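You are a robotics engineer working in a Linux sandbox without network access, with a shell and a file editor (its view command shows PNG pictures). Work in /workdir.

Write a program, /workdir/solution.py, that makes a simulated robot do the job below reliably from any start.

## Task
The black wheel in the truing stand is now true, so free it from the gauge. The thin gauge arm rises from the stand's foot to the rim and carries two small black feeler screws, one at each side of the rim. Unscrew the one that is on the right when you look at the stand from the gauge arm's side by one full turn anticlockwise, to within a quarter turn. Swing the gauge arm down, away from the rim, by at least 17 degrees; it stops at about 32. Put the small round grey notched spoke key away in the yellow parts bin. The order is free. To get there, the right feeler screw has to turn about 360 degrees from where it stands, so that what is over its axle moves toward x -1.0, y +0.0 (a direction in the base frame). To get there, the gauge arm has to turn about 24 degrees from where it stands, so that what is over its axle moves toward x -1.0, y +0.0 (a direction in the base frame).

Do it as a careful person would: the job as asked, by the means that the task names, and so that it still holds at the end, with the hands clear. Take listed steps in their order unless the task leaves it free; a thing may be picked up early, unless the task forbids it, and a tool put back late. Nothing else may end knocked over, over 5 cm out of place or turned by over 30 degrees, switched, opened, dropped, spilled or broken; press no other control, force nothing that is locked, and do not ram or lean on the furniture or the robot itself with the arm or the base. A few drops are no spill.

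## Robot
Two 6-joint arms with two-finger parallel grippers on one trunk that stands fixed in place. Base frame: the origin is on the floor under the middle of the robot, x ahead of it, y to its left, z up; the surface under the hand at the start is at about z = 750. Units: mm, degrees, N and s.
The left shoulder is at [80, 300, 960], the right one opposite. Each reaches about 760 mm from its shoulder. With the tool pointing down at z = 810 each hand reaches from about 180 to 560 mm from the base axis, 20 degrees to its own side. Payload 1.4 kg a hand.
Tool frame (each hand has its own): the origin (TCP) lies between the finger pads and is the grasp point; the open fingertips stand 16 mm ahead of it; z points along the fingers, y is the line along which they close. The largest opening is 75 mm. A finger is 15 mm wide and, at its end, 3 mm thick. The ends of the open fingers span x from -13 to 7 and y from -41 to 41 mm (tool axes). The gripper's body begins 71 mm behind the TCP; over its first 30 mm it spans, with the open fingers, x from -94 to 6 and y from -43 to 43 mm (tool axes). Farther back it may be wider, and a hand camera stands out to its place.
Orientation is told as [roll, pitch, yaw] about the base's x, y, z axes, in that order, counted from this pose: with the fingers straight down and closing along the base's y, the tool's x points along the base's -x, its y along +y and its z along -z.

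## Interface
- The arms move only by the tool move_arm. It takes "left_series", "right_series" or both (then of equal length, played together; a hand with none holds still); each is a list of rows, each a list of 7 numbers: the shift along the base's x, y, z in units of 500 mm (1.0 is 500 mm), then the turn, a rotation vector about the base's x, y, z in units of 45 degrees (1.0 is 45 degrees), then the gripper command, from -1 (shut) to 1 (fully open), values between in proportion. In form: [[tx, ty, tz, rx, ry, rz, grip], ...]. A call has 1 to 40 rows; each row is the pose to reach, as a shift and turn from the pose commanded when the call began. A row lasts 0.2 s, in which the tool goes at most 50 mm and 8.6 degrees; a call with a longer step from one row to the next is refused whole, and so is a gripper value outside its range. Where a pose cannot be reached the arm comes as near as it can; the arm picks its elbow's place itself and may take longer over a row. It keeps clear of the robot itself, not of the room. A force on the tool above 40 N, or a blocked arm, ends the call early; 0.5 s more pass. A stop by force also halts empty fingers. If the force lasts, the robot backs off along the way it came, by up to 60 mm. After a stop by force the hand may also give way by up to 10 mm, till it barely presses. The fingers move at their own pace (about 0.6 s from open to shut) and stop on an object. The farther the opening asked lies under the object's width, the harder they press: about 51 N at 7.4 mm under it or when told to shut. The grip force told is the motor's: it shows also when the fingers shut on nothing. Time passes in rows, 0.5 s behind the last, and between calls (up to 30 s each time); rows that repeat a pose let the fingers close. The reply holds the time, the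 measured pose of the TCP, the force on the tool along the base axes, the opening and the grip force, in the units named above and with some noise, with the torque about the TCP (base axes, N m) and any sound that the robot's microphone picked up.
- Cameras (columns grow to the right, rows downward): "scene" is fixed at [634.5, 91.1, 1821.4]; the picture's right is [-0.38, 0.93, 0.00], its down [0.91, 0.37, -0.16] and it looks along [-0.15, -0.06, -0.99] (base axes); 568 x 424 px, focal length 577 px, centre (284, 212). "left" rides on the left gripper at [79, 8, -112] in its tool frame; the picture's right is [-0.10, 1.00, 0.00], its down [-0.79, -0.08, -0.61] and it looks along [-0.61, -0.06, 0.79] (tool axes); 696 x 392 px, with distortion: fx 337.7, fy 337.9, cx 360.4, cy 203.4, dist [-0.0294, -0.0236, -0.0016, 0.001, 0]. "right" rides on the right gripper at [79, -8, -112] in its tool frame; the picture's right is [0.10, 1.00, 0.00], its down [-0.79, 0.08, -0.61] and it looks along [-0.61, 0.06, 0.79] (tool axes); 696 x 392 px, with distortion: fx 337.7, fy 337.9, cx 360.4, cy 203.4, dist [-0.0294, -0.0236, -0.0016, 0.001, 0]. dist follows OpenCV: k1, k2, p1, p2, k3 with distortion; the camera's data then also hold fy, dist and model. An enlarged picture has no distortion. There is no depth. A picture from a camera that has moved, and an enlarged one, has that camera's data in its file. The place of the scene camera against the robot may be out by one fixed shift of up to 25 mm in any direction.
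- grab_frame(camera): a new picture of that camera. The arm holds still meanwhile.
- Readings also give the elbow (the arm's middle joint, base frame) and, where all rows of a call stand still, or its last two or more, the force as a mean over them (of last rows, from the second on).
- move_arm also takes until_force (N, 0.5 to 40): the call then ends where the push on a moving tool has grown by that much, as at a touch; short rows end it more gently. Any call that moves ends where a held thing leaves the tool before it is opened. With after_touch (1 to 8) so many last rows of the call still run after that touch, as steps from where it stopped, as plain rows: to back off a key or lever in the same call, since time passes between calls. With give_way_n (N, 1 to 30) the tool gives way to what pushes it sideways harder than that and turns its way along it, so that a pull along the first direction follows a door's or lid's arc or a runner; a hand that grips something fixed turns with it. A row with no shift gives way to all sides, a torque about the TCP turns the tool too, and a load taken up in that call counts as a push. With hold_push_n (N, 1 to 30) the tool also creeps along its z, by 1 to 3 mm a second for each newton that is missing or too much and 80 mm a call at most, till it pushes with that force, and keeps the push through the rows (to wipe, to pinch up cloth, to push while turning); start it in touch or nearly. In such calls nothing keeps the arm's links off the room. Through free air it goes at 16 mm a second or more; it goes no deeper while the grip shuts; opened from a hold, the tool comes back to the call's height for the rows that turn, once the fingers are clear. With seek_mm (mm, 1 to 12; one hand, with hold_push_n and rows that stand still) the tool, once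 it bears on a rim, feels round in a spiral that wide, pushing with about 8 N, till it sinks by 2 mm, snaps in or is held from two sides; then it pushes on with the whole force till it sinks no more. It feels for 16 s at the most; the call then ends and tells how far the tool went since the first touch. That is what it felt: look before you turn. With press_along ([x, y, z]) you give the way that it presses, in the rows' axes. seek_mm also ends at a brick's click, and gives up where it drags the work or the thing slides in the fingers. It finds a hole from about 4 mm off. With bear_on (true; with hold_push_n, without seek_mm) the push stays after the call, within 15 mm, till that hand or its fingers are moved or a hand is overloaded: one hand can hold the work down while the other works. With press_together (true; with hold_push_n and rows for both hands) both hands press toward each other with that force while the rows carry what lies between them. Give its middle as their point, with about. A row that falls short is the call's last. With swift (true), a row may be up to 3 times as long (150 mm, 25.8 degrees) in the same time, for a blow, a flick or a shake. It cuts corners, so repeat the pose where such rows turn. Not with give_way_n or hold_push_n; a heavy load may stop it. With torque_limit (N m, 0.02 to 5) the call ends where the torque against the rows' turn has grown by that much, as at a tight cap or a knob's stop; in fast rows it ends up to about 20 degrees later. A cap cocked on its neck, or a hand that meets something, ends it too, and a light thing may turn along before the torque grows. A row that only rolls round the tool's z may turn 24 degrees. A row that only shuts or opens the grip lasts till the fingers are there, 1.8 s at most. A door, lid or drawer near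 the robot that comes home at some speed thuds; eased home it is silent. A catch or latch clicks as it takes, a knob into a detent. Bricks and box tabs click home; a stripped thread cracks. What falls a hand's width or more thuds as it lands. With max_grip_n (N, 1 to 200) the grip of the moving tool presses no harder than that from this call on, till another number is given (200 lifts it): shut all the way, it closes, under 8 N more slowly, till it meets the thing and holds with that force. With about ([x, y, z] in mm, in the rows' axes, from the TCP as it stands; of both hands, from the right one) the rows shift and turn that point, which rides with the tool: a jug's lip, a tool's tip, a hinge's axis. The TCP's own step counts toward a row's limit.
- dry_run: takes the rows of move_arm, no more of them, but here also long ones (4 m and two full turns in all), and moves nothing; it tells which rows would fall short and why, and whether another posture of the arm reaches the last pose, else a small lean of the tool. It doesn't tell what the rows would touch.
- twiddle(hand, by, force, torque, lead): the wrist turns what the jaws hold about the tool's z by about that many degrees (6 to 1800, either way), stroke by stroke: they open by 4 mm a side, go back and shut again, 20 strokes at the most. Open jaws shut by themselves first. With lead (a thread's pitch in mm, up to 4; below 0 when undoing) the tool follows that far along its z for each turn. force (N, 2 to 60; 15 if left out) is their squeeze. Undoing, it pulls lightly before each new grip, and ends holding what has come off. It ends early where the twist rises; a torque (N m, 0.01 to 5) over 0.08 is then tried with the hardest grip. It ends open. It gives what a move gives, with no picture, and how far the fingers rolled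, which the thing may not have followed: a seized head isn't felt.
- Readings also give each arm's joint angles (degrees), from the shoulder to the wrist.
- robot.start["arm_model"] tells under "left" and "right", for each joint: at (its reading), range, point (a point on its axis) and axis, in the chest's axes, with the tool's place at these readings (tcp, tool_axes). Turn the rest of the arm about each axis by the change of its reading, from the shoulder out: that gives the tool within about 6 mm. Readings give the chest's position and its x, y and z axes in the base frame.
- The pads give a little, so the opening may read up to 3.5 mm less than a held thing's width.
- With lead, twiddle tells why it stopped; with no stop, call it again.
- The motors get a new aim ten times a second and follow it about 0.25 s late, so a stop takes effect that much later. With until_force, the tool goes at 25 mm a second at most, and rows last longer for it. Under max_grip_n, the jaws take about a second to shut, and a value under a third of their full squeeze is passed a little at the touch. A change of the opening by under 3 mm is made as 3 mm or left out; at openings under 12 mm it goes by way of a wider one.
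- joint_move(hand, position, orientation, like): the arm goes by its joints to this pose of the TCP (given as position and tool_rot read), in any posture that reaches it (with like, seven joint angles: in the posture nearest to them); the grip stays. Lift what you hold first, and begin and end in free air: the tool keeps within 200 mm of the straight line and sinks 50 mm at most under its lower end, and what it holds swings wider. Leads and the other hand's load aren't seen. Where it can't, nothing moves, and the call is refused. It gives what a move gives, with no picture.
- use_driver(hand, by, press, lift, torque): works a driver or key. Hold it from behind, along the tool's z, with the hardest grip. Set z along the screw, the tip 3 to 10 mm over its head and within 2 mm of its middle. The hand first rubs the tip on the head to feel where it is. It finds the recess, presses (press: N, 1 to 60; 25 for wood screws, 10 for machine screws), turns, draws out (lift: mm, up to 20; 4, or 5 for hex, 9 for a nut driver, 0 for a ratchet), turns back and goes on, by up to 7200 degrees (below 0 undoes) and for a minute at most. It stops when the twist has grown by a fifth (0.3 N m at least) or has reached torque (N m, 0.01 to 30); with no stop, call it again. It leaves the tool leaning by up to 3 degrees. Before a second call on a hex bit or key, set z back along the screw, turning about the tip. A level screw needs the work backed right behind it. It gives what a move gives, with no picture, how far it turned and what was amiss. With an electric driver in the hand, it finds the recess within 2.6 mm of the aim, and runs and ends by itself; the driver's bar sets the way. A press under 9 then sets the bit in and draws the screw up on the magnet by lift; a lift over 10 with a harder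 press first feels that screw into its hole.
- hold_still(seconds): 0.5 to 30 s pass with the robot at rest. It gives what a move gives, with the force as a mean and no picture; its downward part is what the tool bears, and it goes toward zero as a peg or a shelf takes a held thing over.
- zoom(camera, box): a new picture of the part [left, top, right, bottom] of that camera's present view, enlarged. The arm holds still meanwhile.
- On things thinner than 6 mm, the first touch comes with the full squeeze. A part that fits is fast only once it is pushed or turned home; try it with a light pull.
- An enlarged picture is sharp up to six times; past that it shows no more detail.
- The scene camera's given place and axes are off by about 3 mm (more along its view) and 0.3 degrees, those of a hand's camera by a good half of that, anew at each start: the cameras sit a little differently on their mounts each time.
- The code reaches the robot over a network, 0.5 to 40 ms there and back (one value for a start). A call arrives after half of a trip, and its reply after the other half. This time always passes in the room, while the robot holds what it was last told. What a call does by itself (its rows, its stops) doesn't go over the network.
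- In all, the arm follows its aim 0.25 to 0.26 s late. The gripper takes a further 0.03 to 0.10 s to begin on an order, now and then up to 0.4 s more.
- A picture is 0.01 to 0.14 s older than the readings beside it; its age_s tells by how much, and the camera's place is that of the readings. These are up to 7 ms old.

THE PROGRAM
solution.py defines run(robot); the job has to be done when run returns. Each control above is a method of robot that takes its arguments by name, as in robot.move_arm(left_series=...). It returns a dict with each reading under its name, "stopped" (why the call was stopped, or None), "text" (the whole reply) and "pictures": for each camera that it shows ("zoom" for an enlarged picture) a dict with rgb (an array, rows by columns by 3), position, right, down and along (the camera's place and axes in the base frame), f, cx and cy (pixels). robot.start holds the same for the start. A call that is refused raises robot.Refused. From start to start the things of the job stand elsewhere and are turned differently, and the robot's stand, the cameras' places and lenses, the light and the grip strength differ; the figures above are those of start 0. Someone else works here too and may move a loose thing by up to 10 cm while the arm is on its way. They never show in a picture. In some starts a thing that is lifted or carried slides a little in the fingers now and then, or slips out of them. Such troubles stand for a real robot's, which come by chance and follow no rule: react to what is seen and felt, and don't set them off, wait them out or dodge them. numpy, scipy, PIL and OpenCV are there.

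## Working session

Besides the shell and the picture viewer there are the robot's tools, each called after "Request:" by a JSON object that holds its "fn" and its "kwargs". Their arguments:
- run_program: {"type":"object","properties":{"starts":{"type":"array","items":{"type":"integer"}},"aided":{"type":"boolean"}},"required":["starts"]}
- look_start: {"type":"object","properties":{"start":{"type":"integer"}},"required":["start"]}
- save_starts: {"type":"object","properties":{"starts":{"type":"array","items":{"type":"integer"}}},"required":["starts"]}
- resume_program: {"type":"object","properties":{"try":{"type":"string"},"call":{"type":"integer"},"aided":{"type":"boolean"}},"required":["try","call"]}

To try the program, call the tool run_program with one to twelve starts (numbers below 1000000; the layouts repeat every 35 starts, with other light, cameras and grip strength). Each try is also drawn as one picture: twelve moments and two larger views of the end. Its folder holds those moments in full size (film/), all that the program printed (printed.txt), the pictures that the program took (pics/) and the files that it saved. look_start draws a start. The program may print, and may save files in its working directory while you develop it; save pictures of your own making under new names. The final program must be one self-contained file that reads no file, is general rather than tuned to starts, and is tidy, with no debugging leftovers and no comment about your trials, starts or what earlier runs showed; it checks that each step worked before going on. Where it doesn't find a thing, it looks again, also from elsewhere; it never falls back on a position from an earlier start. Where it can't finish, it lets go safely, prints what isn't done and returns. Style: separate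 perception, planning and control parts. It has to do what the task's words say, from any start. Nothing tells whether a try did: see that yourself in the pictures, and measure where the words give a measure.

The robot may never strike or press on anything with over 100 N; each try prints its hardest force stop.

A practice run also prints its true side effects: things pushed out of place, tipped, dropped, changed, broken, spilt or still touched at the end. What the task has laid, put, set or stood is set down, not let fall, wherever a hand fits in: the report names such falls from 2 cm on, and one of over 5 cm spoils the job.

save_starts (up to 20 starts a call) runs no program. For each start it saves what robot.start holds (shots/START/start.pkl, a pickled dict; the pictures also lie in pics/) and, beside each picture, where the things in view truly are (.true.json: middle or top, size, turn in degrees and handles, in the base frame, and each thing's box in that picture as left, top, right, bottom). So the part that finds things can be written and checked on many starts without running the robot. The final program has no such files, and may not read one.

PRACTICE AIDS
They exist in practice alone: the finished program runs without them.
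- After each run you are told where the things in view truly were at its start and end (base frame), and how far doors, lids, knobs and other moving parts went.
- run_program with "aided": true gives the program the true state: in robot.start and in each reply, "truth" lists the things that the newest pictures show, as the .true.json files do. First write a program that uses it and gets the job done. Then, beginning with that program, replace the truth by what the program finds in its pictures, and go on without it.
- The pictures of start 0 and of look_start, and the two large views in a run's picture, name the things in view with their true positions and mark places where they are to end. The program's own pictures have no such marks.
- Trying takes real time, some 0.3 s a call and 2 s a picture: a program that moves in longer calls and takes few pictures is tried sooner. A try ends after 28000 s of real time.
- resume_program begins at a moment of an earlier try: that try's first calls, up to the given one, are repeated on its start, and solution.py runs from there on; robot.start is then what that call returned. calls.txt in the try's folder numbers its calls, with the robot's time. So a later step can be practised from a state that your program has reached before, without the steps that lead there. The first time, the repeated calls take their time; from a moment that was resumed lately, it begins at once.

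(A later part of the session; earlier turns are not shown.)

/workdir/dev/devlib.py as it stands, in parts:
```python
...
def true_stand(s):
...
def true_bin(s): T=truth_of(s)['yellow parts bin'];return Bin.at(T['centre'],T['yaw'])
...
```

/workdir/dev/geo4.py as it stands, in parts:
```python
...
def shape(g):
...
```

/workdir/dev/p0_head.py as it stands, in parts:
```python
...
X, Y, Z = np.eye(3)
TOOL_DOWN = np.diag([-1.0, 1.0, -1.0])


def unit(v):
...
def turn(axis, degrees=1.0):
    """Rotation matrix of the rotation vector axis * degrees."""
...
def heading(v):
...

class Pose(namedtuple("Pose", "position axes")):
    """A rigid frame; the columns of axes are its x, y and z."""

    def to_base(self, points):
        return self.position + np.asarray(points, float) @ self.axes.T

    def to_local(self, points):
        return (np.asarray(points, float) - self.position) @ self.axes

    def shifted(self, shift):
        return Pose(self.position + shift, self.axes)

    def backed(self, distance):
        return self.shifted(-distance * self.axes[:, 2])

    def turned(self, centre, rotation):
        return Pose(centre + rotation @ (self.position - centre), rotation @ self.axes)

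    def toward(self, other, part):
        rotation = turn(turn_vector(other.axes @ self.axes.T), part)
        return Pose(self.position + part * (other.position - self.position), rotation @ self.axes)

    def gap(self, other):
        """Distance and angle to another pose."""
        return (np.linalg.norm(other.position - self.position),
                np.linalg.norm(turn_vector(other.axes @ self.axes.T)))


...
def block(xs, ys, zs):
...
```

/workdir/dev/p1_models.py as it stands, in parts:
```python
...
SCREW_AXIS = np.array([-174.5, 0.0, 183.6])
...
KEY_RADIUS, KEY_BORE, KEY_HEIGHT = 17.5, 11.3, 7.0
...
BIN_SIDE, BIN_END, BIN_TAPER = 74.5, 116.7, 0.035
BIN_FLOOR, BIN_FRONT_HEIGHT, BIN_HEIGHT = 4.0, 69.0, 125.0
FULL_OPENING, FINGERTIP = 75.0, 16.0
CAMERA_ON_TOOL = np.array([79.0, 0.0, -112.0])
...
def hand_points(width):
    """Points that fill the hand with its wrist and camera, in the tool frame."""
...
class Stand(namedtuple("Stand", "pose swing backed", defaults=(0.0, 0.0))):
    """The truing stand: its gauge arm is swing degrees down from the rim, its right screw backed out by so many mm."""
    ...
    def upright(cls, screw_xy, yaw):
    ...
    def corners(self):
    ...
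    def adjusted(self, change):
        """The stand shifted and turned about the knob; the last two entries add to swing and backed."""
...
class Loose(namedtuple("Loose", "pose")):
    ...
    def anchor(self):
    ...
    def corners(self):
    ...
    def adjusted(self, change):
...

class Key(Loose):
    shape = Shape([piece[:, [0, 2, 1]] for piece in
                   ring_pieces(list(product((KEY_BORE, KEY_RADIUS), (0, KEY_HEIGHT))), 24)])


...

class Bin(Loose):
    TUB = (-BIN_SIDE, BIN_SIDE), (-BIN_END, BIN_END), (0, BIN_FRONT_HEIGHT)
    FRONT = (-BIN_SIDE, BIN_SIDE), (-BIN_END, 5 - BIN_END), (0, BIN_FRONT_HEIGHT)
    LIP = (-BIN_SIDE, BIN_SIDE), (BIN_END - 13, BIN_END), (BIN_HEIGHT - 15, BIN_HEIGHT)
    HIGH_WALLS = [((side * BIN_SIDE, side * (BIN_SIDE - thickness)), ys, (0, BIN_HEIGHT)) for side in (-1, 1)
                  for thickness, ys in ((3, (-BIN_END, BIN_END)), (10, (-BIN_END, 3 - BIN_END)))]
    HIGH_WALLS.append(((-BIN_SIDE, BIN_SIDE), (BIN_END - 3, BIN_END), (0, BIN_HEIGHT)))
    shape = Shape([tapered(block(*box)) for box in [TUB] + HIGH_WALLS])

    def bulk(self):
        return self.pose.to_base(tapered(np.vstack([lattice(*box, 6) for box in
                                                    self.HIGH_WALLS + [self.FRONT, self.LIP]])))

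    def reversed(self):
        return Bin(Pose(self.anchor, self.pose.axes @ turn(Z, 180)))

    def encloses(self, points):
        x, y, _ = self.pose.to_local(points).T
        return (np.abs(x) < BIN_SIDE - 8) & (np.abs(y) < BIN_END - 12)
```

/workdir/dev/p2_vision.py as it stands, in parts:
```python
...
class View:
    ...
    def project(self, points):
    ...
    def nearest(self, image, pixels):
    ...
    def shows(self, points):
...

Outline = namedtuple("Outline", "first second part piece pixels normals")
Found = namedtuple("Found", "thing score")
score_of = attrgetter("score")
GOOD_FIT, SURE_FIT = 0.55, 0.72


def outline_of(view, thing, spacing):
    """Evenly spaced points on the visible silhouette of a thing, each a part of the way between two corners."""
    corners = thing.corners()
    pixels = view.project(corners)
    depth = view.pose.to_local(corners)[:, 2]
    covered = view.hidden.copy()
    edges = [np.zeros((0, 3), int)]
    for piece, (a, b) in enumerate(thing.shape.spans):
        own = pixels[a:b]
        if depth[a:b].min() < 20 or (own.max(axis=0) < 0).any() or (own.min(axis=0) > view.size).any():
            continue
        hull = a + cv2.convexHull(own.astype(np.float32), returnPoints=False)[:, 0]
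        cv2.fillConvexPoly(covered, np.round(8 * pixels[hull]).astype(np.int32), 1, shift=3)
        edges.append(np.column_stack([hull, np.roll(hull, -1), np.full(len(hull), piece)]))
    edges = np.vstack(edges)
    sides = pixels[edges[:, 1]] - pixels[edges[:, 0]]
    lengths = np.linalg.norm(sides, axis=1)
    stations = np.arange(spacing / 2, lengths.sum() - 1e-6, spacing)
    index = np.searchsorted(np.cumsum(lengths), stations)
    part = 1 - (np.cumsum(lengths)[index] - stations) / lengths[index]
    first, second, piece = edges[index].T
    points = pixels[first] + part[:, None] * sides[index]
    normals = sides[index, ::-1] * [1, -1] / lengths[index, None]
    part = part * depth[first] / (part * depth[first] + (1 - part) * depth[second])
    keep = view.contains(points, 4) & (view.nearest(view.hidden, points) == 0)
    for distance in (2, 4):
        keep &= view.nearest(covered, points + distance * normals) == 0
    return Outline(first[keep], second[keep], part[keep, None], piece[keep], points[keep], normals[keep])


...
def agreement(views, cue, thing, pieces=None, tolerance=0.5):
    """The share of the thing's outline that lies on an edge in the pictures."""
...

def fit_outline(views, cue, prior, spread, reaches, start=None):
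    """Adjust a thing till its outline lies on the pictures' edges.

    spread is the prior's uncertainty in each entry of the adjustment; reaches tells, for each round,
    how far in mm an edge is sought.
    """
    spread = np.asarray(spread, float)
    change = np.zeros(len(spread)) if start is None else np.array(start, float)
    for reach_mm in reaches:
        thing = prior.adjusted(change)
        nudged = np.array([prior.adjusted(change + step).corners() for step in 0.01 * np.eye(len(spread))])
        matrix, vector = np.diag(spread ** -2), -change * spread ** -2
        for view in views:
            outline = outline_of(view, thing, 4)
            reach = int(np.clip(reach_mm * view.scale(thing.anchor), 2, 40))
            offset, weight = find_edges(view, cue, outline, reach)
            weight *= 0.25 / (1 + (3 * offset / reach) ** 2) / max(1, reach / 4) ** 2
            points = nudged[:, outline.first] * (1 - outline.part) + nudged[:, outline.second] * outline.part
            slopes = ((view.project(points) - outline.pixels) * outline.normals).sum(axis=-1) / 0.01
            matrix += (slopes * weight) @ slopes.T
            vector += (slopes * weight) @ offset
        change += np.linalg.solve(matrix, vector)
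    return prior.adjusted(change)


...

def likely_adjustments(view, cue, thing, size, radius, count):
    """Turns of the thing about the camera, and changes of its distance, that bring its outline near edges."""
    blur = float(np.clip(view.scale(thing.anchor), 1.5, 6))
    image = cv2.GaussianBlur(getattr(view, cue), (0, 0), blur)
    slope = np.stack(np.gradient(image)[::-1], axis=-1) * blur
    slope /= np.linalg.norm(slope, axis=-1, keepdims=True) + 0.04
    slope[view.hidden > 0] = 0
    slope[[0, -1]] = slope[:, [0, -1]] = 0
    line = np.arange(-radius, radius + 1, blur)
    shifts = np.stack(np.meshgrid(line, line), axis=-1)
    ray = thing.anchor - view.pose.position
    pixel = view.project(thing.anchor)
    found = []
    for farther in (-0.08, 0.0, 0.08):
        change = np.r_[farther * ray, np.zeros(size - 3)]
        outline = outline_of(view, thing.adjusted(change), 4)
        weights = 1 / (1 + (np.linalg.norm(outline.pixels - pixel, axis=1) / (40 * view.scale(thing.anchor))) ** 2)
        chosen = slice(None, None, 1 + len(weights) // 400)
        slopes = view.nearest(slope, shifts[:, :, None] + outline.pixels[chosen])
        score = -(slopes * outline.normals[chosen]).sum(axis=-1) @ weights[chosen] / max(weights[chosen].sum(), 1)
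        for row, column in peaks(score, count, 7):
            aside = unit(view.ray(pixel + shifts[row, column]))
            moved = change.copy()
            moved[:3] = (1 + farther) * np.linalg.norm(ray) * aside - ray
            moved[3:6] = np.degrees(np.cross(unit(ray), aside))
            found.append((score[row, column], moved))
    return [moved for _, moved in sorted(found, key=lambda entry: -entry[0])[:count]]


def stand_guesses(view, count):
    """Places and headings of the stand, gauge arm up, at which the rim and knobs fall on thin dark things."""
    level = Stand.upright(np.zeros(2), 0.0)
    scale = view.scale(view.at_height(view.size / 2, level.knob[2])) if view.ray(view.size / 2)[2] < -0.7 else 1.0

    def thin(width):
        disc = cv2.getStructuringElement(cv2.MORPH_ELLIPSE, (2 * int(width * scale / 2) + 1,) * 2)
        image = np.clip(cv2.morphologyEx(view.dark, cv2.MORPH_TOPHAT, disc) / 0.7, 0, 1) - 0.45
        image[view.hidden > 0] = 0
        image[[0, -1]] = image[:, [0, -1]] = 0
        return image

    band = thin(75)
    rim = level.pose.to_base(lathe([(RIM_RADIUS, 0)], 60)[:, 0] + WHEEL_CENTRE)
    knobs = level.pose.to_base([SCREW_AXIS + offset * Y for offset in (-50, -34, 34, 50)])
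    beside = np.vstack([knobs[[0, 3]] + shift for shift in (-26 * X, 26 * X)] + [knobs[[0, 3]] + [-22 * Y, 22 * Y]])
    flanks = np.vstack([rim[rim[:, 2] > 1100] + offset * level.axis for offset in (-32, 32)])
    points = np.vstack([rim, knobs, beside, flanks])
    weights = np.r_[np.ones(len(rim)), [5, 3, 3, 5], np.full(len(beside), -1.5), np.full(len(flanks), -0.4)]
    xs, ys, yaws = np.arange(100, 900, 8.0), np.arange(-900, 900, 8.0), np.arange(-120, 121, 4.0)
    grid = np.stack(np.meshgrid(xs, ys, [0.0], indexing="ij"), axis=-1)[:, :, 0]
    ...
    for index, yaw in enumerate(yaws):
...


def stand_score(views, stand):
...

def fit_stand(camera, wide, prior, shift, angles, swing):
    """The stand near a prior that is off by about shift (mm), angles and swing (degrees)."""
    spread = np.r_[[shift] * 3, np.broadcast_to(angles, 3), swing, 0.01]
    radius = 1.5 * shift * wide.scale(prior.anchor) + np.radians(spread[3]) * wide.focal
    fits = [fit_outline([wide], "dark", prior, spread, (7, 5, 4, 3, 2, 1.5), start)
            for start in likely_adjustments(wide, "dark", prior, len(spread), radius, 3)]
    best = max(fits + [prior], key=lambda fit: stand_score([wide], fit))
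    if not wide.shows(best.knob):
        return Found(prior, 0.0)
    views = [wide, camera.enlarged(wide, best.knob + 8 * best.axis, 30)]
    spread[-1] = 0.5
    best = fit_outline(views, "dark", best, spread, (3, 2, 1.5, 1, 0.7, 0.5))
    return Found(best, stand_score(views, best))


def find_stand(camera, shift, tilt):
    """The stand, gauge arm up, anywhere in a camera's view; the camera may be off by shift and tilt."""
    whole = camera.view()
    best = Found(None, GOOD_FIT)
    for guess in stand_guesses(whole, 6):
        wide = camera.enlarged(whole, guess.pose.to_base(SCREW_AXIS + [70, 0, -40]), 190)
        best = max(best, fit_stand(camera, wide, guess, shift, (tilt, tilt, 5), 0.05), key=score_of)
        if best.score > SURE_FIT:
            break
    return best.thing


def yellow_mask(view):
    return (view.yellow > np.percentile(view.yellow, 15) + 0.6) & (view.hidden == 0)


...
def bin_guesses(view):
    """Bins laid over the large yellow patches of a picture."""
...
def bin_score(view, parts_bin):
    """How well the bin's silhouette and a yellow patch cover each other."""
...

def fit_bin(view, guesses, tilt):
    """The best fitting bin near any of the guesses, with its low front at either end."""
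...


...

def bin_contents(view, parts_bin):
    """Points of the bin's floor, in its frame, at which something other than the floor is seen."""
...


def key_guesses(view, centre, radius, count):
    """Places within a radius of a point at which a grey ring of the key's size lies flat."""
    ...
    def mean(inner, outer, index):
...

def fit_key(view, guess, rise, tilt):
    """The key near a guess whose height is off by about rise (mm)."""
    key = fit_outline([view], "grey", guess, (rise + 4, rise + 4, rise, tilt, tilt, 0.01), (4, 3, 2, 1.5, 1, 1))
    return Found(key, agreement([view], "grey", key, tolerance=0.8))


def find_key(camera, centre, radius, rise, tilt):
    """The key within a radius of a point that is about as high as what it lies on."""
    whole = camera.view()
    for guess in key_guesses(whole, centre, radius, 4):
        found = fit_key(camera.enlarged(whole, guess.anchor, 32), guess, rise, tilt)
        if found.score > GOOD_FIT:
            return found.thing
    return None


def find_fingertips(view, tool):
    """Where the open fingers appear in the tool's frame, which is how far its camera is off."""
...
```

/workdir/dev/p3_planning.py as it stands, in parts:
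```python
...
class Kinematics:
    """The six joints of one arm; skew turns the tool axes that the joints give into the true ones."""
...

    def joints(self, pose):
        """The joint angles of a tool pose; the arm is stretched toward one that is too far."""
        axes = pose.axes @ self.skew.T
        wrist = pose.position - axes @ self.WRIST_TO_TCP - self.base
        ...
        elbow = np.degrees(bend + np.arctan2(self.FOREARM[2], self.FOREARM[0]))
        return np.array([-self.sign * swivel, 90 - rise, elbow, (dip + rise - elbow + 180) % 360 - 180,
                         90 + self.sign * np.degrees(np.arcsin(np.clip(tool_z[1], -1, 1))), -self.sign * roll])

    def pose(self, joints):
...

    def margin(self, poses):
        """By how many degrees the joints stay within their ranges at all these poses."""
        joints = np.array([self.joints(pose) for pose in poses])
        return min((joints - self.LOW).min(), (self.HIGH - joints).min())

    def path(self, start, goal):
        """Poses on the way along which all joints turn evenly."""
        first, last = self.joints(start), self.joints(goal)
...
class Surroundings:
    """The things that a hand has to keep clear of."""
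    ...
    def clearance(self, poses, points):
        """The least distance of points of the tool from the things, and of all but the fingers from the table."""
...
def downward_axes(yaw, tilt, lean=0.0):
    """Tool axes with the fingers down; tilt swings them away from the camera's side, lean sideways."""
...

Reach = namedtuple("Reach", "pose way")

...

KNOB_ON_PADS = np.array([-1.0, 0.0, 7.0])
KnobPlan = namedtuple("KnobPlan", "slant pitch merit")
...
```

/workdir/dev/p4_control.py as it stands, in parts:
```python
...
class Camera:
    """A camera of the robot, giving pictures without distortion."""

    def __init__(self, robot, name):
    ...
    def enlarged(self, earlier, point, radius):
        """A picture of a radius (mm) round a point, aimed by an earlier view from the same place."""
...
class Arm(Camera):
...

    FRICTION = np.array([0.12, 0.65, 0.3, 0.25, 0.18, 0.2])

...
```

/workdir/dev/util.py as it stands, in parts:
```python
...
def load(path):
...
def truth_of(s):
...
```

```bash
cd /workdir/dev; mkdir -p old; cp p*.py old/; python - <<'E'
import re
def sub(fn,a,b,new,incl=False):
    s=open(fn).read();i=s.index(a);j=s.index(b,i) if b else len(s);open(fn,'w').write(s[:i]+new+s[j:])
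def rep(fn,a,b):
    s=open(fn).read();assert s.count(a)==1,(fn,a,s.count(a));open(fn,'w').write(s.replace(a,b))
# ---- geometry
rep('p0_head.py','TOOL_DOWN = np.diag([-1.0, 1.0, -1.0])\n','TOOL_DOWN = np.diag([-1.0, 1.0, -1.0])\nRANDOM = np.random.default_rng(0)\n')
rep('p0_head.py','class Pose(','''def evolve(merit, spread, scales, count):
    """The vector of highest merit(candidates, scale), bred from random ones in rounds of finer and finer scale."""
    candidates = RANDOM.normal(size=(count, len(spread))) * spread
    for scale in scales:
        best = candidates[np.argsort(-merit(candidates, scale))[:count // 30]]
        a, b, c = best[RANDOM.integers(0, len(best), (3, count))]
        candidates = a + (b - c) * RANDOM.normal(size=(count, 1)) / 2
        candidates += RANDOM.normal(size=a.shape) * spread * scale / 60
        candidates[:len(best)] = best
    return candidates[0]


class Pose(''')
rep('p0_head.py','''    def gap(self''','''    def levelled(self):
        up = self.axes[:, 2]
        return Pose(self.position, turn(np.cross(up, Z), np.degrees(1 / np.sinc(np.arccos(min(up[2], 1)) / np.pi))) @ self.axes)

    def gap(self''')
rep('p0_head.py','''        up = self.axes[:, 2]
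        return Pose(self.position, turn(np.cross(up, Z), np.degrees(1 / np.sinc(np.arccos(min(up[2], 1)) / np.pi))) @ self.axes)
''','''        return Pose(self.position, turn(Z, heading(self.axes[:, 0])))
''')
# ---- vision
sub('p2_vision.py','def likely_adjustments','def stand_guesses','''def search_outline(view, cue, prior, spread, blurs):
    """The adjustment that lays a thing's outline on blurred edges; the parts near its anchor count most."""
    outline = outline_of(view, prior, 4)
    if len(outline.pixels) < 10:
        return np.zeros(len(spread))
    points = outline.on(prior.corners())
    weights = np.cumsum(1 / (1 + (np.linalg.norm(points - prior.anchor, axis=1) / 30) ** 2) + 0.08)
    chosen = np.searchsorted(weights, np.linspace(0, weights[-1], 152)[1:-1])
    slopes = (outline.on(nudged_corners(prior, np.zeros(len(spread)))) - points)[:, chosen] / NUDGE

    def merit(changes, blur):
        image = cv2.GaussianBlur(getattr(view, cue), (0, 0), blur)
        rise = np.stack(np.gradient(image)[::-1], axis=-1) * blur
        rise /= np.linalg.norm(rise, axis=-1, keepdims=True) + 0.25
        rise[view.hidden > 0] = 0
        rise[[0, -1]] = rise[:, [0, -1]] = 0
        pixels = view.project(points[chosen] + np.tensordot(changes, slopes, 1))
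        fall = -(view.nearest(rise, pixels) * outline.normals[chosen]).sum(axis=-1)
        return fall.mean(axis=-1) - 0.003 * ((changes / spread) ** 2).sum(axis=1)

    return evolve(merit, spread, blurs, 1300)


def locate(view, cue, prior, spread, judge, sure):
    """The thing near a prior that judge scores best; searches widely and closely by turns until it is sure."""
    def attempt(start, extent, blurs):
        fit = fit_outline([view], cue, start, extent, (5, 4, 3, 2, 1.5, 1),
                          search_outline(view, cue, start, extent, blurs))
        return Found(fit, judge(fit))

    spread = np.asarray(spread, float)
    narrow = spread * np.where(np.arange(len(spread)) < 3, 0.4, 0.7)
    best = Found(prior, 0.0)
    for blurs in ((12, 9, 7, 5, 4, 3), (8, 6, 5, 4, 3, 2), (5, 5, 4, 4, 3, 2), (12, 9, 7, 5, 4, 3)):
        best = max(best, attempt(prior, spread, blurs), key=score_of)
        best = max(best, attempt(best.thing, narrow, (5, 4, 4, 3, 2, 2)), key=score_of)
        if best.score > sure:
            break
    return best


''')
rep('p2_vision.py','''Outline = namedtuple("Outline", "first second part piece pixels normals")
Found''','''class Outline(namedtuple("Outline", "first second part piece pixels normals")):
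    """Points on a thing's silhouette, each a part of the way from a first to a second corner."""

    def on(self, corners):
        return corners[..., self.first, :] * (1 - self.part) + corners[..., self.second, :] * self.part


Found''')
rep('p2_vision.py','GOOD_FIT, SURE_FIT = 0.55, 0.72\n','GOOD_FIT, SURE_FIT = 0.55, 0.72\nGOOD_COVER, SURE_COVER = 0.88, 0.96\nNUDGE = 0.01\n')
rep('p2_vision.py','"""Evenly spaced points on the visible silhouette of a thing, each a part of the way between two corners."""','"""Evenly spaced points on the visible silhouette of a thing."""')
rep('p2_vision.py','def fit_outline(','''def nudged_corners(prior, change):
    return np.array([prior.adjusted(change + step).corners() for step in NUDGE * np.eye(len(change))])


def fit_outline(''')
rep('p2_vision.py','''np.array([prior.adjusted(change + step).corners() for step in 0.01 * np.eye(len(spread))])''','nudged_corners(prior, change)')
rep('p2_vision.py','''            points = nudged[:, outline.first] * (1 - outline.part) + nudged[:, outline.second] * outline.part
            slopes = ((view.project(points) - outline.pixels) * outline.normals).sum(axis=-1) / 0.01
''','''            slopes = ((view.project(outline.on(nudged)) - outline.pixels) * outline.normals).sum(axis=-1) / NUDGE
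''')
sub('p2_vision.py','def fit_stand','def yellow_mask','''def fit_stand(camera, wide, prior, shift, angles, swing):
    """The stand near a prior that is off by about shift (mm), angles and swing (degrees)."""
    spread = np.r_[[shift] * 3, np.broadcast_to(angles, 3), swing, 0.01]
    rough, score = locate(wide, "dark", prior, spread, lambda fit: stand_score([wide], fit), SURE_FIT)
    if score < GOOD_FIT - 0.15 or not wide.shows(rough.knob):
        return Found(rough, 0.0)
    views = [wide, camera.enlarged(wide, rough.knob + 8 * rough.axis, 30)]
    spread[-1] = 0.5
    fine = fit_outline(views, "dark", rough, spread, (2, 1.5, 1, 0.7, 0.5))
    return Found(fine, stand_score(views, fine))


def find_stand(camera):
    """The stand, gauge arm up, anywhere in a camera's view."""
    whole = camera.view()
    best = Found(None, GOOD_FIT)
    for guess in stand_guesses(whole, 6):
        wide = camera.enlarged(whole, guess.pose.to_base(SCREW_AXIS + [70, 0, -40]), 190)
        best = max(best, fit_stand(camera, wide, guess, 12, (camera.TILT, camera.TILT, 4), 0.05), key=score_of)
        if best.score > SURE_FIT:
            break
    return best.thing and Stand.upright(best.thing.pose.to_base(SCREW_AXIS)[:2], heading(best.thing.axis) - 90)


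''')
sub('p2_vision.py','def fit_bin','def bin_contents','''def fit_bin(view, prior, shift, angles):
    return locate(view, "yellow", prior, np.r_[[shift] * 3, np.broadcast_to(angles, 3)],
                  lambda fit: bin_score(view, fit), SURE_COVER)


def find_bin(camera):
    """The bin anywhere in a camera's view, with the points of its floor that things lie on."""
    whole = camera.view()
    for guess in sorted(bin_guesses(whole), key=lambda guess: -bin_score(whole, guess))[:3]:
        view = camera.enlarged(whole, guess.anchor + 60 * Z, 180)
        rough = fit_bin(view, guess, 18, (camera.TILT, camera.TILT, 8)).thing
        best = max((fit_bin(view, either, 8, (camera.TILT, camera.TILT, 3)) for either in (rough, rough.reversed())),
                   key=score_of)
        if best.score > GOOD_COVER:
            return Bin(best.thing.pose.levelled()), bin_contents(view, best.thing)
    return None


''')
sub('p2_vision.py','def fit_key','def find_fingertips','''def fit_key(view, guess, rise, tilt):
    """The key near a guess whose height is off by about rise (mm)."""
    key = fit_outline([view], "grey", guess, (rise + 4, rise + 4, rise, tilt, tilt, 0.01), (4, 3, 2, 1.5, 1, 1, 0.7))
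    return Found(key, agreement([view], "grey", key, tolerance=0.8))


def find_key(camera, centre, radius, rise):
    """The key within a radius of a point that is as high, to about rise, as what it lies on."""
    whole = camera.view()
    for guess in key_guesses(whole, centre, radius, 4):
        found = fit_key(camera.enlarged(whole, guess.anchor, 32), guess, rise, camera.TILT)
        if found.score > GOOD_FIT:
            return found.thing
    return None


''')
# ---- planning
rep('p3_planning.py','''    def joints(self, pose):
        """The joint angles of a tool pose; the arm is stretched toward one that is too far."""
''','''    def solve(self, pose):
        """The joint angles of a tool pose, and how much farther the arm could stretch."""
''')
rep('p3_planning.py','''        return np.array([-self.sign * swivel, 90 - rise, elbow, (dip + rise - elbow + 180) % 360 - 180,
                         90 + self.sign * np.degrees(np.arcsin(np.clip(tool_z[1], -1, 1))), -self.sign * roll])
''','''        joints = np.array([-self.sign * swivel, 90 - rise, elbow, (dip + rise - elbow + 180) % 360 - 180,
                           90 + self.sign * np.degrees(np.arcsin(np.clip(tool_z[1], -1, 1))), -self.sign * roll])
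        return joints, upper + fore - np.hypot(out, up)

    def joints(self, pose):
        return self.solve(pose)[0]
''')
sub('p3_planning.py','    def margin','    def path','''    def margin(self, poses):
        """By how many degrees the joints stay within their ranges at all these poses; 3 mm of stretch count as one."""
        joints, slack = (np.array(values) for values in zip(*map(self.solve, poses)))
        inside = np.delete(joints - self.LOW, 2, axis=1)
        return min(inside.min(), (self.HIGH - joints).min(), slack.min() / 3 - 1)

''')
sub('p3_planning.py','Reach = namedtuple','KNOB_ON_PADS','''class Reach(namedtuple("Reach", "top bottom")):
    """A straight way down for the tool, given in the frame of the thing that it leads to."""

    def at(self, thing, part):
        """The tool pose a part of the way up from the bottom."""
        local = self.bottom.toward(self.top, part)
        return Pose(thing.pose.to_base(local.position), thing.pose.axes @ local.axes)


LEAST_ROOM, AMPLE_ROOM = 5.0, 22.0
REACH_HEIGHT = 160.0
KEY_OPENING, RELEASE_OPENING = 56.0, 45.0


def key_grip(underside, axes):
    """The tool with the lowest part of its fingertips beside the middle of the key's underside."""
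    corner = np.array([5.5 * np.clip(-axes[2, 0] * 3, -1, 1), 0, FINGERTIP])
    lowest = min((axes @ [x, y, FINGERTIP])[2] for x, y in product((-5.5, 5.5), (-KEY_RADIUS, KEY_RADIUS)))
    return Pose(underside - np.r_[(axes @ corner)[:2], lowest], axes)


def plan_reach(kinematics, surroundings, thing, points, spread, cost):
    """The way down to a spot on a thing that gives the hand and the joints most room for its cost, or None.

    spread bounds the spot's x and y and the hand's yaw, tilt and lean; cost judges these five.
    """
    outward = heading(thing.anchor - kinematics.base)
    sideways = turn(Z, outward) @ Y

    def ends(choice):
        x, y, yaw, tilt, lean, back, aside, raised = choice
        bottom = key_grip(thing.pose.to_base([x, y, thing.FLOOR]), downward_axes(outward + yaw, tilt, lean))
        top = bottom.shifted(turn(Z, outward) @ [-back, aside, REACH_HEIGHT])
        return top.turned(top.position, turn(sideways, -raised)), bottom

    def room_and_margin(choice):
        top, bottom = ends(choice)
        margin = kinematics.margin([top, bottom])
        if margin < 0:
            return -20.0, margin
        return surroundings.clearance([bottom.toward(top, part) for part in (0, 0.15, 0.35, 0.6, 1)], points), margin

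    def merit(choice):
        room, margin = room_and_margin(choice)
        slant = np.hypot(*choice[5:7]) / 50 + abs(choice[7]) / 15
        return min(room, AMPLE_ROOM) + 2 * min(margin - 7, 0) + min(margin, 20) / 10 - slant - cost(*choice[:5])

    for _ in range(3):
        best = evolve(lambda choices, _: np.array([merit(choice) for choice in choices]),
                      np.r_[spread, 40, 25, 12], (20, 15, 10, 7, 5, 3, 2), 450)
        room, margin = room_and_margin(best)
        if room > LEAST_ROOM and margin > 2:
            return Reach(*(Pose(thing.pose.to_local(end.position), thing.pose.axes.T @ end.axes) for end in ends(best)))
    return None


def plan_pick(kinematics, surroundings, key):
    sight = np.linspace(CAMERA_ON_TOOL, [0, 0, 0], 15)
    return plan_reach(kinematics, surroundings, key, np.vstack([hand_points(KEY_OPENING), sight]), (0, 0, 70, 20, 0),
                      lambda x, y, yaw, tilt, lean: abs(tilt) / 4 + abs(yaw) / 40)


def plan_place(kinematics, surroundings, parts_bin, contents):
    """How to lay the key on the bin's floor, beside what lies there if the hand has room for that."""
    def cost(x, y, yaw, tilt, lean):
        free = np.linalg.norm(contents[:, :2] - [x, y], axis=1).min(initial=100)
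        outside = max(abs(x) - BIN_SIDE + 30, abs(y) - BIN_END + 30, 0)
        return np.clip(KEY_RADIUS + 20 - free, 0, 24) / 5 + 10 * outside + abs(tilt) / 15 + abs(lean) / 8

    return plan_reach(kinematics, surroundings, parts_bin, hand_points(RELEASE_OPENING), (22, 50, 80, 22, 14), cost)


''')
rep('p1_models.py','class Key(Loose):\n','class Key(Loose):\n    FLOOR = 0.0\n')
rep('p1_models.py','class Bin(Loose):\n','class Bin(Loose):\n    FLOOR = BIN_FLOOR\n')
rep('p4_control.py','''    """A camera of the robot, giving pictures without distortion."""
''','''    """A camera of the robot, giving pictures without distortion; its axes are off by about TILT degrees."""

    TILT = 0.3
''')
rep('p4_control.py','''    FRICTION = np''','''    TILT = 3.0
    FRICTION = np''')
E
cat > t_plan.py <<'E'
exec(open('/workdir/dev/devlib.py').read())
kin=Kinematics(1)
def att(p):
    e=Rotation.from_matrix(p.axes@TOOL_DOWN).as_euler('xyz',degrees=True);return np.round([e[2],-e[1],e[0]]).astype(int)
for s in map(int,sys.argv[1:] or range(35)):
    st,b=true_stand(s),true_bin(s);T=truth_of(s);key=Key.at(T['round spoke key']['centre']);S=Surroundings([st,b])
    W=[t['centre'] for c in ['scene','left'] for t in json.load(open(f'/workdir/shots/{s}/pics/000_{c}.true.json'))['things'] if t['name']=='axle washer']
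    W=b.pose.to_local(W);C=np.vstack([W+turn(Z,a)@[11,0,0] for a in range(0,360,45)])
    t0=time.time();p=plan_pick(kin,S,key);t1=time.time();q=plan_place(kin,S,b,C);t2=time.time()
    def info(r,th,w):
        if not r: return None
        ps=[r.at(th,x) for x in np.linspace(0,1,21)]
        return '%s room %.0f marg %.0f top %s'%(att(ps[0]),S.clearance(ps,hand_points(w)),kin.margin(ps),(ps[-1].position-ps[0].position)[:2].round().astype(int))
    sp=q and q.bottom.to_base([0,0,16])[:2]
    print(s,'pick',info(p,key,56),'| bin',b.anchor[:2].astype(int),int(T['yellow parts bin']['yaw']),q and sp.astype(int),info(q,b,45),q and int(np.linalg.norm(C[:,:2]-sp,axis=1).min()),'%.0f %.0f'%(t1-t0,t2-t1),flush=True)
E
python t_plan.py $(seq 0 2 34) > a.txt & python t_plan.py $(seq 1 2 33) > b.txt; wait; sort -n a.txt b.txt
```

```text
Still running in the background as job /tmp/bash_jobs.1000/9aa5aa68716b (pid 2723).
```

```bash
cd /workdir/dev; sort -n a.txt b.txt; python -c "
exec(open('/workdir/dev/devlib.py').read())
print(len(hand_points(45)))"
```

```text
0 pick [-20   6   0] room 35 marg 7 top [-7  0] | bin [595 295] -94 [ -1 -57] [-5 17  1] room 22 marg 24 top [-6 -6] 48 17 21
1 pick [-136  -19    0] room 32 marg 7 top [-14   9] | bin [630 280] -90 [ -1 -49] [-1 22  1] room 21 marg 22 top [-34  -2] 41 12 19
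2 pick [26  0  0] room 34 marg 25 top [-1 -1] | bin [243 595] -51 [  0 -59] [39  2 -1] room 22 marg 26 top [ 2 -1] 50 27 30
3 pick [-139  -13    0] room 22 marg 7 top [ 33 -35] | bin [607 276] 17 [ 18 -70] [-75  35  11] room 20 marg 9 top [ 12 -29] 59 7 22
4 pick [-130  -20    0] room 22 marg 15 top [-10   6] | bin [651 309] -2 None None None 6 43
5 pick [-24   0   0] room 40 marg 20 top [-1  2] | bin [540 360] -88 [-11 -48] [1 9 7] room 23 marg 16 top [-3 -2] 43 17 15
6 pick [-137  -20    0] room 22 marg 7 top [-2 -6] | bin [599 269] 6 [25 19] [-83  -9  16] room 17 marg 7 top [-11 -19] 12 19 16
7 pick [-23   0   0] room 40 marg 20 top [-1  1] | bin [556 321] -83 [ -2 -61] [ 7 10  1] room 22 marg 25 top [ 5 -2] 51 13 20
8 pick [-29   2   0] room 40 marg 7 top [0 2] | bin [611 266] -96 [ -2 -47] [-5 20  1] room 22 marg 24 top [-20  -6] 39 8 13
9 pick [-21   8   0] room 26 marg 8 top [-5  5] | bin [597 303] 104 [16 70] [15  0  3] room 8 marg 7 top [-24  -1] 34 15 21
10 pick [-29   0   0] room 22 marg 20 top [-7  5] | bin [573 267] -171 [-19 -26] [-82  22  13] room 22 marg 10 top [-9  8] 51 10 15
11 pick [-7 14  0] room 21 marg 8 top [-21 -14] | bin [587 349] -97 [  0 -48] [-7 23  0] room 22 marg 22 top [-16  -6] 40 12 16
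12 pick [-40   0   0] room 22 marg 9 top [-42  -6] | bin [589 290] -88 [  0 -55] [ 2 13 -1] room 22 marg 20 top [-16  -4] 45 19 22
13 pick [-122  -19    0] room 22 marg 17 top [ 0 -3] | bin [614 356] 109 [ -3 -79] [22 45 -4] room 21 marg 15 top [12 11] 70 18 75
14 pick [-130    0    0] room 40 marg 11 top [-8  4] | bin [608 243] -112 [  0 -59] [-22  13   0] room 23 marg 16 top [-23  12] 50 9 19
15 pick [-94   0   0] room 28 marg 8 top [-8 10] | bin [646 257] 172 None None None 8 47
16 pick [-101    0    0] room 36 marg 9 top [-2 -3] | bin [568 363] -102 [ -4 -45] [-11  17   3] room 22 marg 20 top [-19  11] 38 7 15
17 pick [-122    0    0] room 40 marg 7 top [ 0 -1] | bin [639 320] 65 None None None 9 67
18 pick [-35   0   0] room 40 marg 10 top [-4  2] | bin [580 230] -90 [  3 -55] [ 1 19 -2] room 22 marg 20 top [-5  5] 45 10 21
19 pick [-25  17   0] room 21 marg 7 top [-20   6] | bin [580 280] -90 [  0 -52] [-1 11 -1] room 22 marg 17 top [-17   0] 42 15 22
20 pick [-130  -14    0] room 23 marg 14 top [ 0 -2] | bin [570 293] -82 [  0 -52] [ 9 11  0] room 22 marg 20 top [-8  8] 43 18 15
21 pick [-23   3   0] room 22 marg 10 top [-21  15] | bin [509 289] 65 [  0 -68] [-24  33   1] room 20 marg 25 top [ 36 -12] 58 22 27
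22 pick [-76   0   0] room 24 marg 20 top [-2 -1] | bin [600 346] 108 [  0 -82] [20 40  0] room 20 marg 9 top [0 8] 72 13 22
23 pick [-22  25   0] room 40 marg 7 top [-7  4] | bin [641 297] -8 None None None 8 41
24 pick [-28  21   0] room 40 marg 7 top [-7  1] | bin [592 248] -125 [  0 -68] [-34   6   1] room 22 marg 13 top [-18  19] 59 13 25
25 pick [-21   0   0] room 40 marg 10 top [-2  1] | bin [603 286] -109 [  1 -50] [-19  20  -1] room 22 marg 18 top [1 5] 40 18 22
26 pick [-125  -11    0] room 22 marg 14 top [-19  -8] | bin [617 288] 170 [ -7 -56] [ 74  26 -10] room 9 marg 7 top [ 6 -5] 49 19 41
28 pick [-22   1   0] room 22 marg 7 top [-9  7] | bin [601 314] 24 [ 24 -80] [-71  38  16] room 18 marg 11 top [-21  -8] 70 8 24
30 pick [-110   -7    0] room 22 marg 23 top [-3 -8] | bin [557 333] 179 [-15 -76] [-92   1   9] room 21 marg 17 top [ 9 -1] 71 13 15
1089
```

```bash
cd /workdir/dev; kill -- -$(cat /tmp/bash_jobs.1000/9aa5aa68716b/pid); python - <<'E'
exec(open('/workdir/dev/edit.py').read()) if 0 else None
open('edit.py','w').write('''def sub(fn,a,b,new):
    s=open(fn).read();i=s.index(a);j=s.index(b,i) if b else len(s);open(fn,'w').write(s[:i]+new+s[j:])
def rep(fn,a,b):
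    s=open(fn).read();assert s.count(a)==1,(fn,a,s.count(a));open(fn,'w').write(s.replace(a,b))
''')
E
cat > t_feas.py <<'E'
exec(open('/workdir/dev/devlib.py').read())
from scipy.optimize import differential_evolution
kin=Kinematics(1)
def RB(ax,d): return Rotation.from_rotvec(np.outer(d,ax),degrees=True).as_matrix()
def margin(P,A):
    w=P-A@kin.WRIST_TO_TCP-kin.base;sw=np.degrees(np.arctan2(w[:,1],w[:,0]));pl=RB(Z,sw);L=pl.transpose(0,2,1)@A
    tx,ty,tz=L[:,:,0],L[:,:,1],L[:,:,2];dip=np.degrees(np.arctan2(-tz[:,2],tz[:,0]));lk=RB(Y,dip)
    roll=np.degrees(np.arctan2((ty*lk[:,:,2]).sum(1),-(tx*lk[:,:,2]).sum(1)))
    q=np.einsum('ni,nij->nj',w,pl)-lk@kin.WRIST_LINK-20*X;out,up=q[:,0],q[:,2];u,f=264,np.hypot(245,60)
    b=np.arccos(np.clip((out**2+up**2-u*u-f*f)/(2*u*f),-1,1));rise=np.degrees(np.arctan2(up,out)+np.arctan2(f*np.sin(b),u+f*np.cos(b)));el=np.degrees(b+np.arctan2(60,245))
    j4=(dip+rise-el+180)%360-180
    return np.c_[88-abs(j4),118-abs(roll),(u+f-np.hypot(out,up))/3-1]
pts=hand_points(41)
for s in map(int,sys.argv[1:]):
    st,b=true_stand(s),true_bin(s);S=Surroundings([b])
    g=np.stack(np.meshgrid(*[np.arange(-200,201,4.)]*2,np.arange(-20,181,4.),indexing='ij'),-1)
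    D=np.minimum(S.tree.query(b.pose.to_base(g.reshape(-1,3)),distance_upper_bound=30)[0],30).reshape(g.shape[:3]).astype(np.float32)
    for hover in (0,15,35):
        def ev(c):
            x,y,yaw,tilt,lean=c;A=RB(Z,yaw)@RB(Y,-tilt)@RB(X,lean)@TOOL_DOWN
            low=(A@block((-5.5,5.5),(-17.5,17.5),[16]).T)[:,2].min(1)
            P=b.pose.to_base(np.c_[x,y,0*x+4+hover]);P[:,:2]-=(A@[0,0,16])[:,:2];P[:,2]-=low
            m=margin(P,A);Q=b.pose.to_local(P[:,None]+pts@A.transpose(0,2,1))
            r=map_coordinates(D,((Q+[200,200,20])/4).transpose(2,0,1),order=1,cval=30)
            return r,m
        def f(c):
            r,m=ev(c);return -(np.minimum(r.min(1),25)+3*np.minimum(m.min(1)-3,0))
        rs=[differential_evolution(f,[(-50,50),(-92,92),(-150,150),(-60,75),(-50,50)],vectorized=True,updating='deferred',popsize=40,maxiter=40,seed=k,polish=False) for k in range(2)]
        r=min(rs,key=lambda r:r.fun);rr,m=ev(r.x[:,None])
        print(s,hover,'%.1f'%-r.fun,r.x.round(),m[0],pts[rr[0].argmin()],flush=True)
E
python t_feas.py 4 15 27 9 > a.txt & python t_feas.py 17 23 26 6 > b.txt; wait; cat a.txt b.txt
```

```text
4 0 16.4 [ 31. -34.  88.  10. -23.] [42.6 32.7  3. ] [   6.   43. -104.]
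4 15 16.6 [ 31.   4.  89.  25. -23.] [43.  37.6  3.3] [   6.   43. -104.]
4 35 21.2 [ -0. -33.  -1.  26.   1.] [ 41.6 116.6   3.2] [  30.5  -13.  -113. ]
15 0 17.5 [-30. -54. -98. -10.  21.] [42.9 22.5  3. ] [ -94.  -43. -104.]
15 15 17.2 [-31. -62. -95. -15.  23.] [43.5 23.8  3.2] [-6.  23.5 16. ]
15 35 22.5 [ 2. 30. -8. 25.  2.] [ 39.3 117.8   2.9] [  30.5  -13.  -113. ]
27 0 24.2 [ 11. -77. -27.  39.   7.] [74.4 90.6 20.3] [  6.  46. -74.]
27 15 24.8 [ -2. -73. -27.  34.  -1.] [57.4 88.  12.3] [  6. -46. -74.]
27 35 25.0 [ -5. -28.  70.  19.  -7.] [37.  56.5  9.7] [-94.   43.5 -64. ]
9 0 24.2 [  5. -77.  14.  39.   3.] [ 70.2 106.4  13.7] [  6. -46. -74.]
9 15 24.9 [-10. -77.  14.  38.  -6.] [ 70.8 107.8  14.7] [  99.  -18. -122.]
9 35 25.0 [-17.  37.  12.  14. -10.] [ 42.1 107.1  15.5] [-60.  -38.5 -44. ]
17 0 23.6 [ -1. -80. -24.  44.  -1.] [65.9 97.9  5. ] [  99.   18. -122.]
17 15 24.5 [  8. -79. -26.  41.   6.] [60.7 97.   3.5] [ -6.  -23.5  16. ]
17 35 25.0 [-8. 20. 65. 20. -6.] [31.4 57.5  4.6] [  6.  -10.8 -82. ]
23 0 20.6 [ 26. -10.  83.  27. -18.] [40.  38.9  3.1] [ -16.2   43.  -104. ]
23 15 20.9 [ 26. -10.  83.  39. -18.] [40.1 39.3  3.1] [ -27.3   43.  -104. ]
23 35 25.0 [ -4. -42.  -8.  22.   1.] [ 37.1 114.8   3.2] [  30.5  -13.  -113. ]
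26 0 23.8 [ -23.    4. -100.   13.   14.] [30.6 23.2  3.2] [ 6.  23.5 16. ]
26 15 24.5 [ -18.  -61. -100.  -12.   11.] [31.5 19.1  3.1] [ -16.2  -43.  -104. ]
26 35 25.0 [ 3. 19. -9. 20. -3.] [ 38.7 111.4   6.4] [  41.6   13.  -113. ]
6 0 25.0 [ 14. -48.  96.   5.  -8.] [25.8 17.1  3.1] [  6. -46. -74.]
6 15 25.0 [ 14. -67.  96.  -9.  -8.] [31.1 17.6  5.4] [ -94.   43. -104.]
6 35 25.0 [-2.  5.  1. 20.  6.] [ 42.4 112.7  10.6] [  41.6  -13.  -113. ]
```

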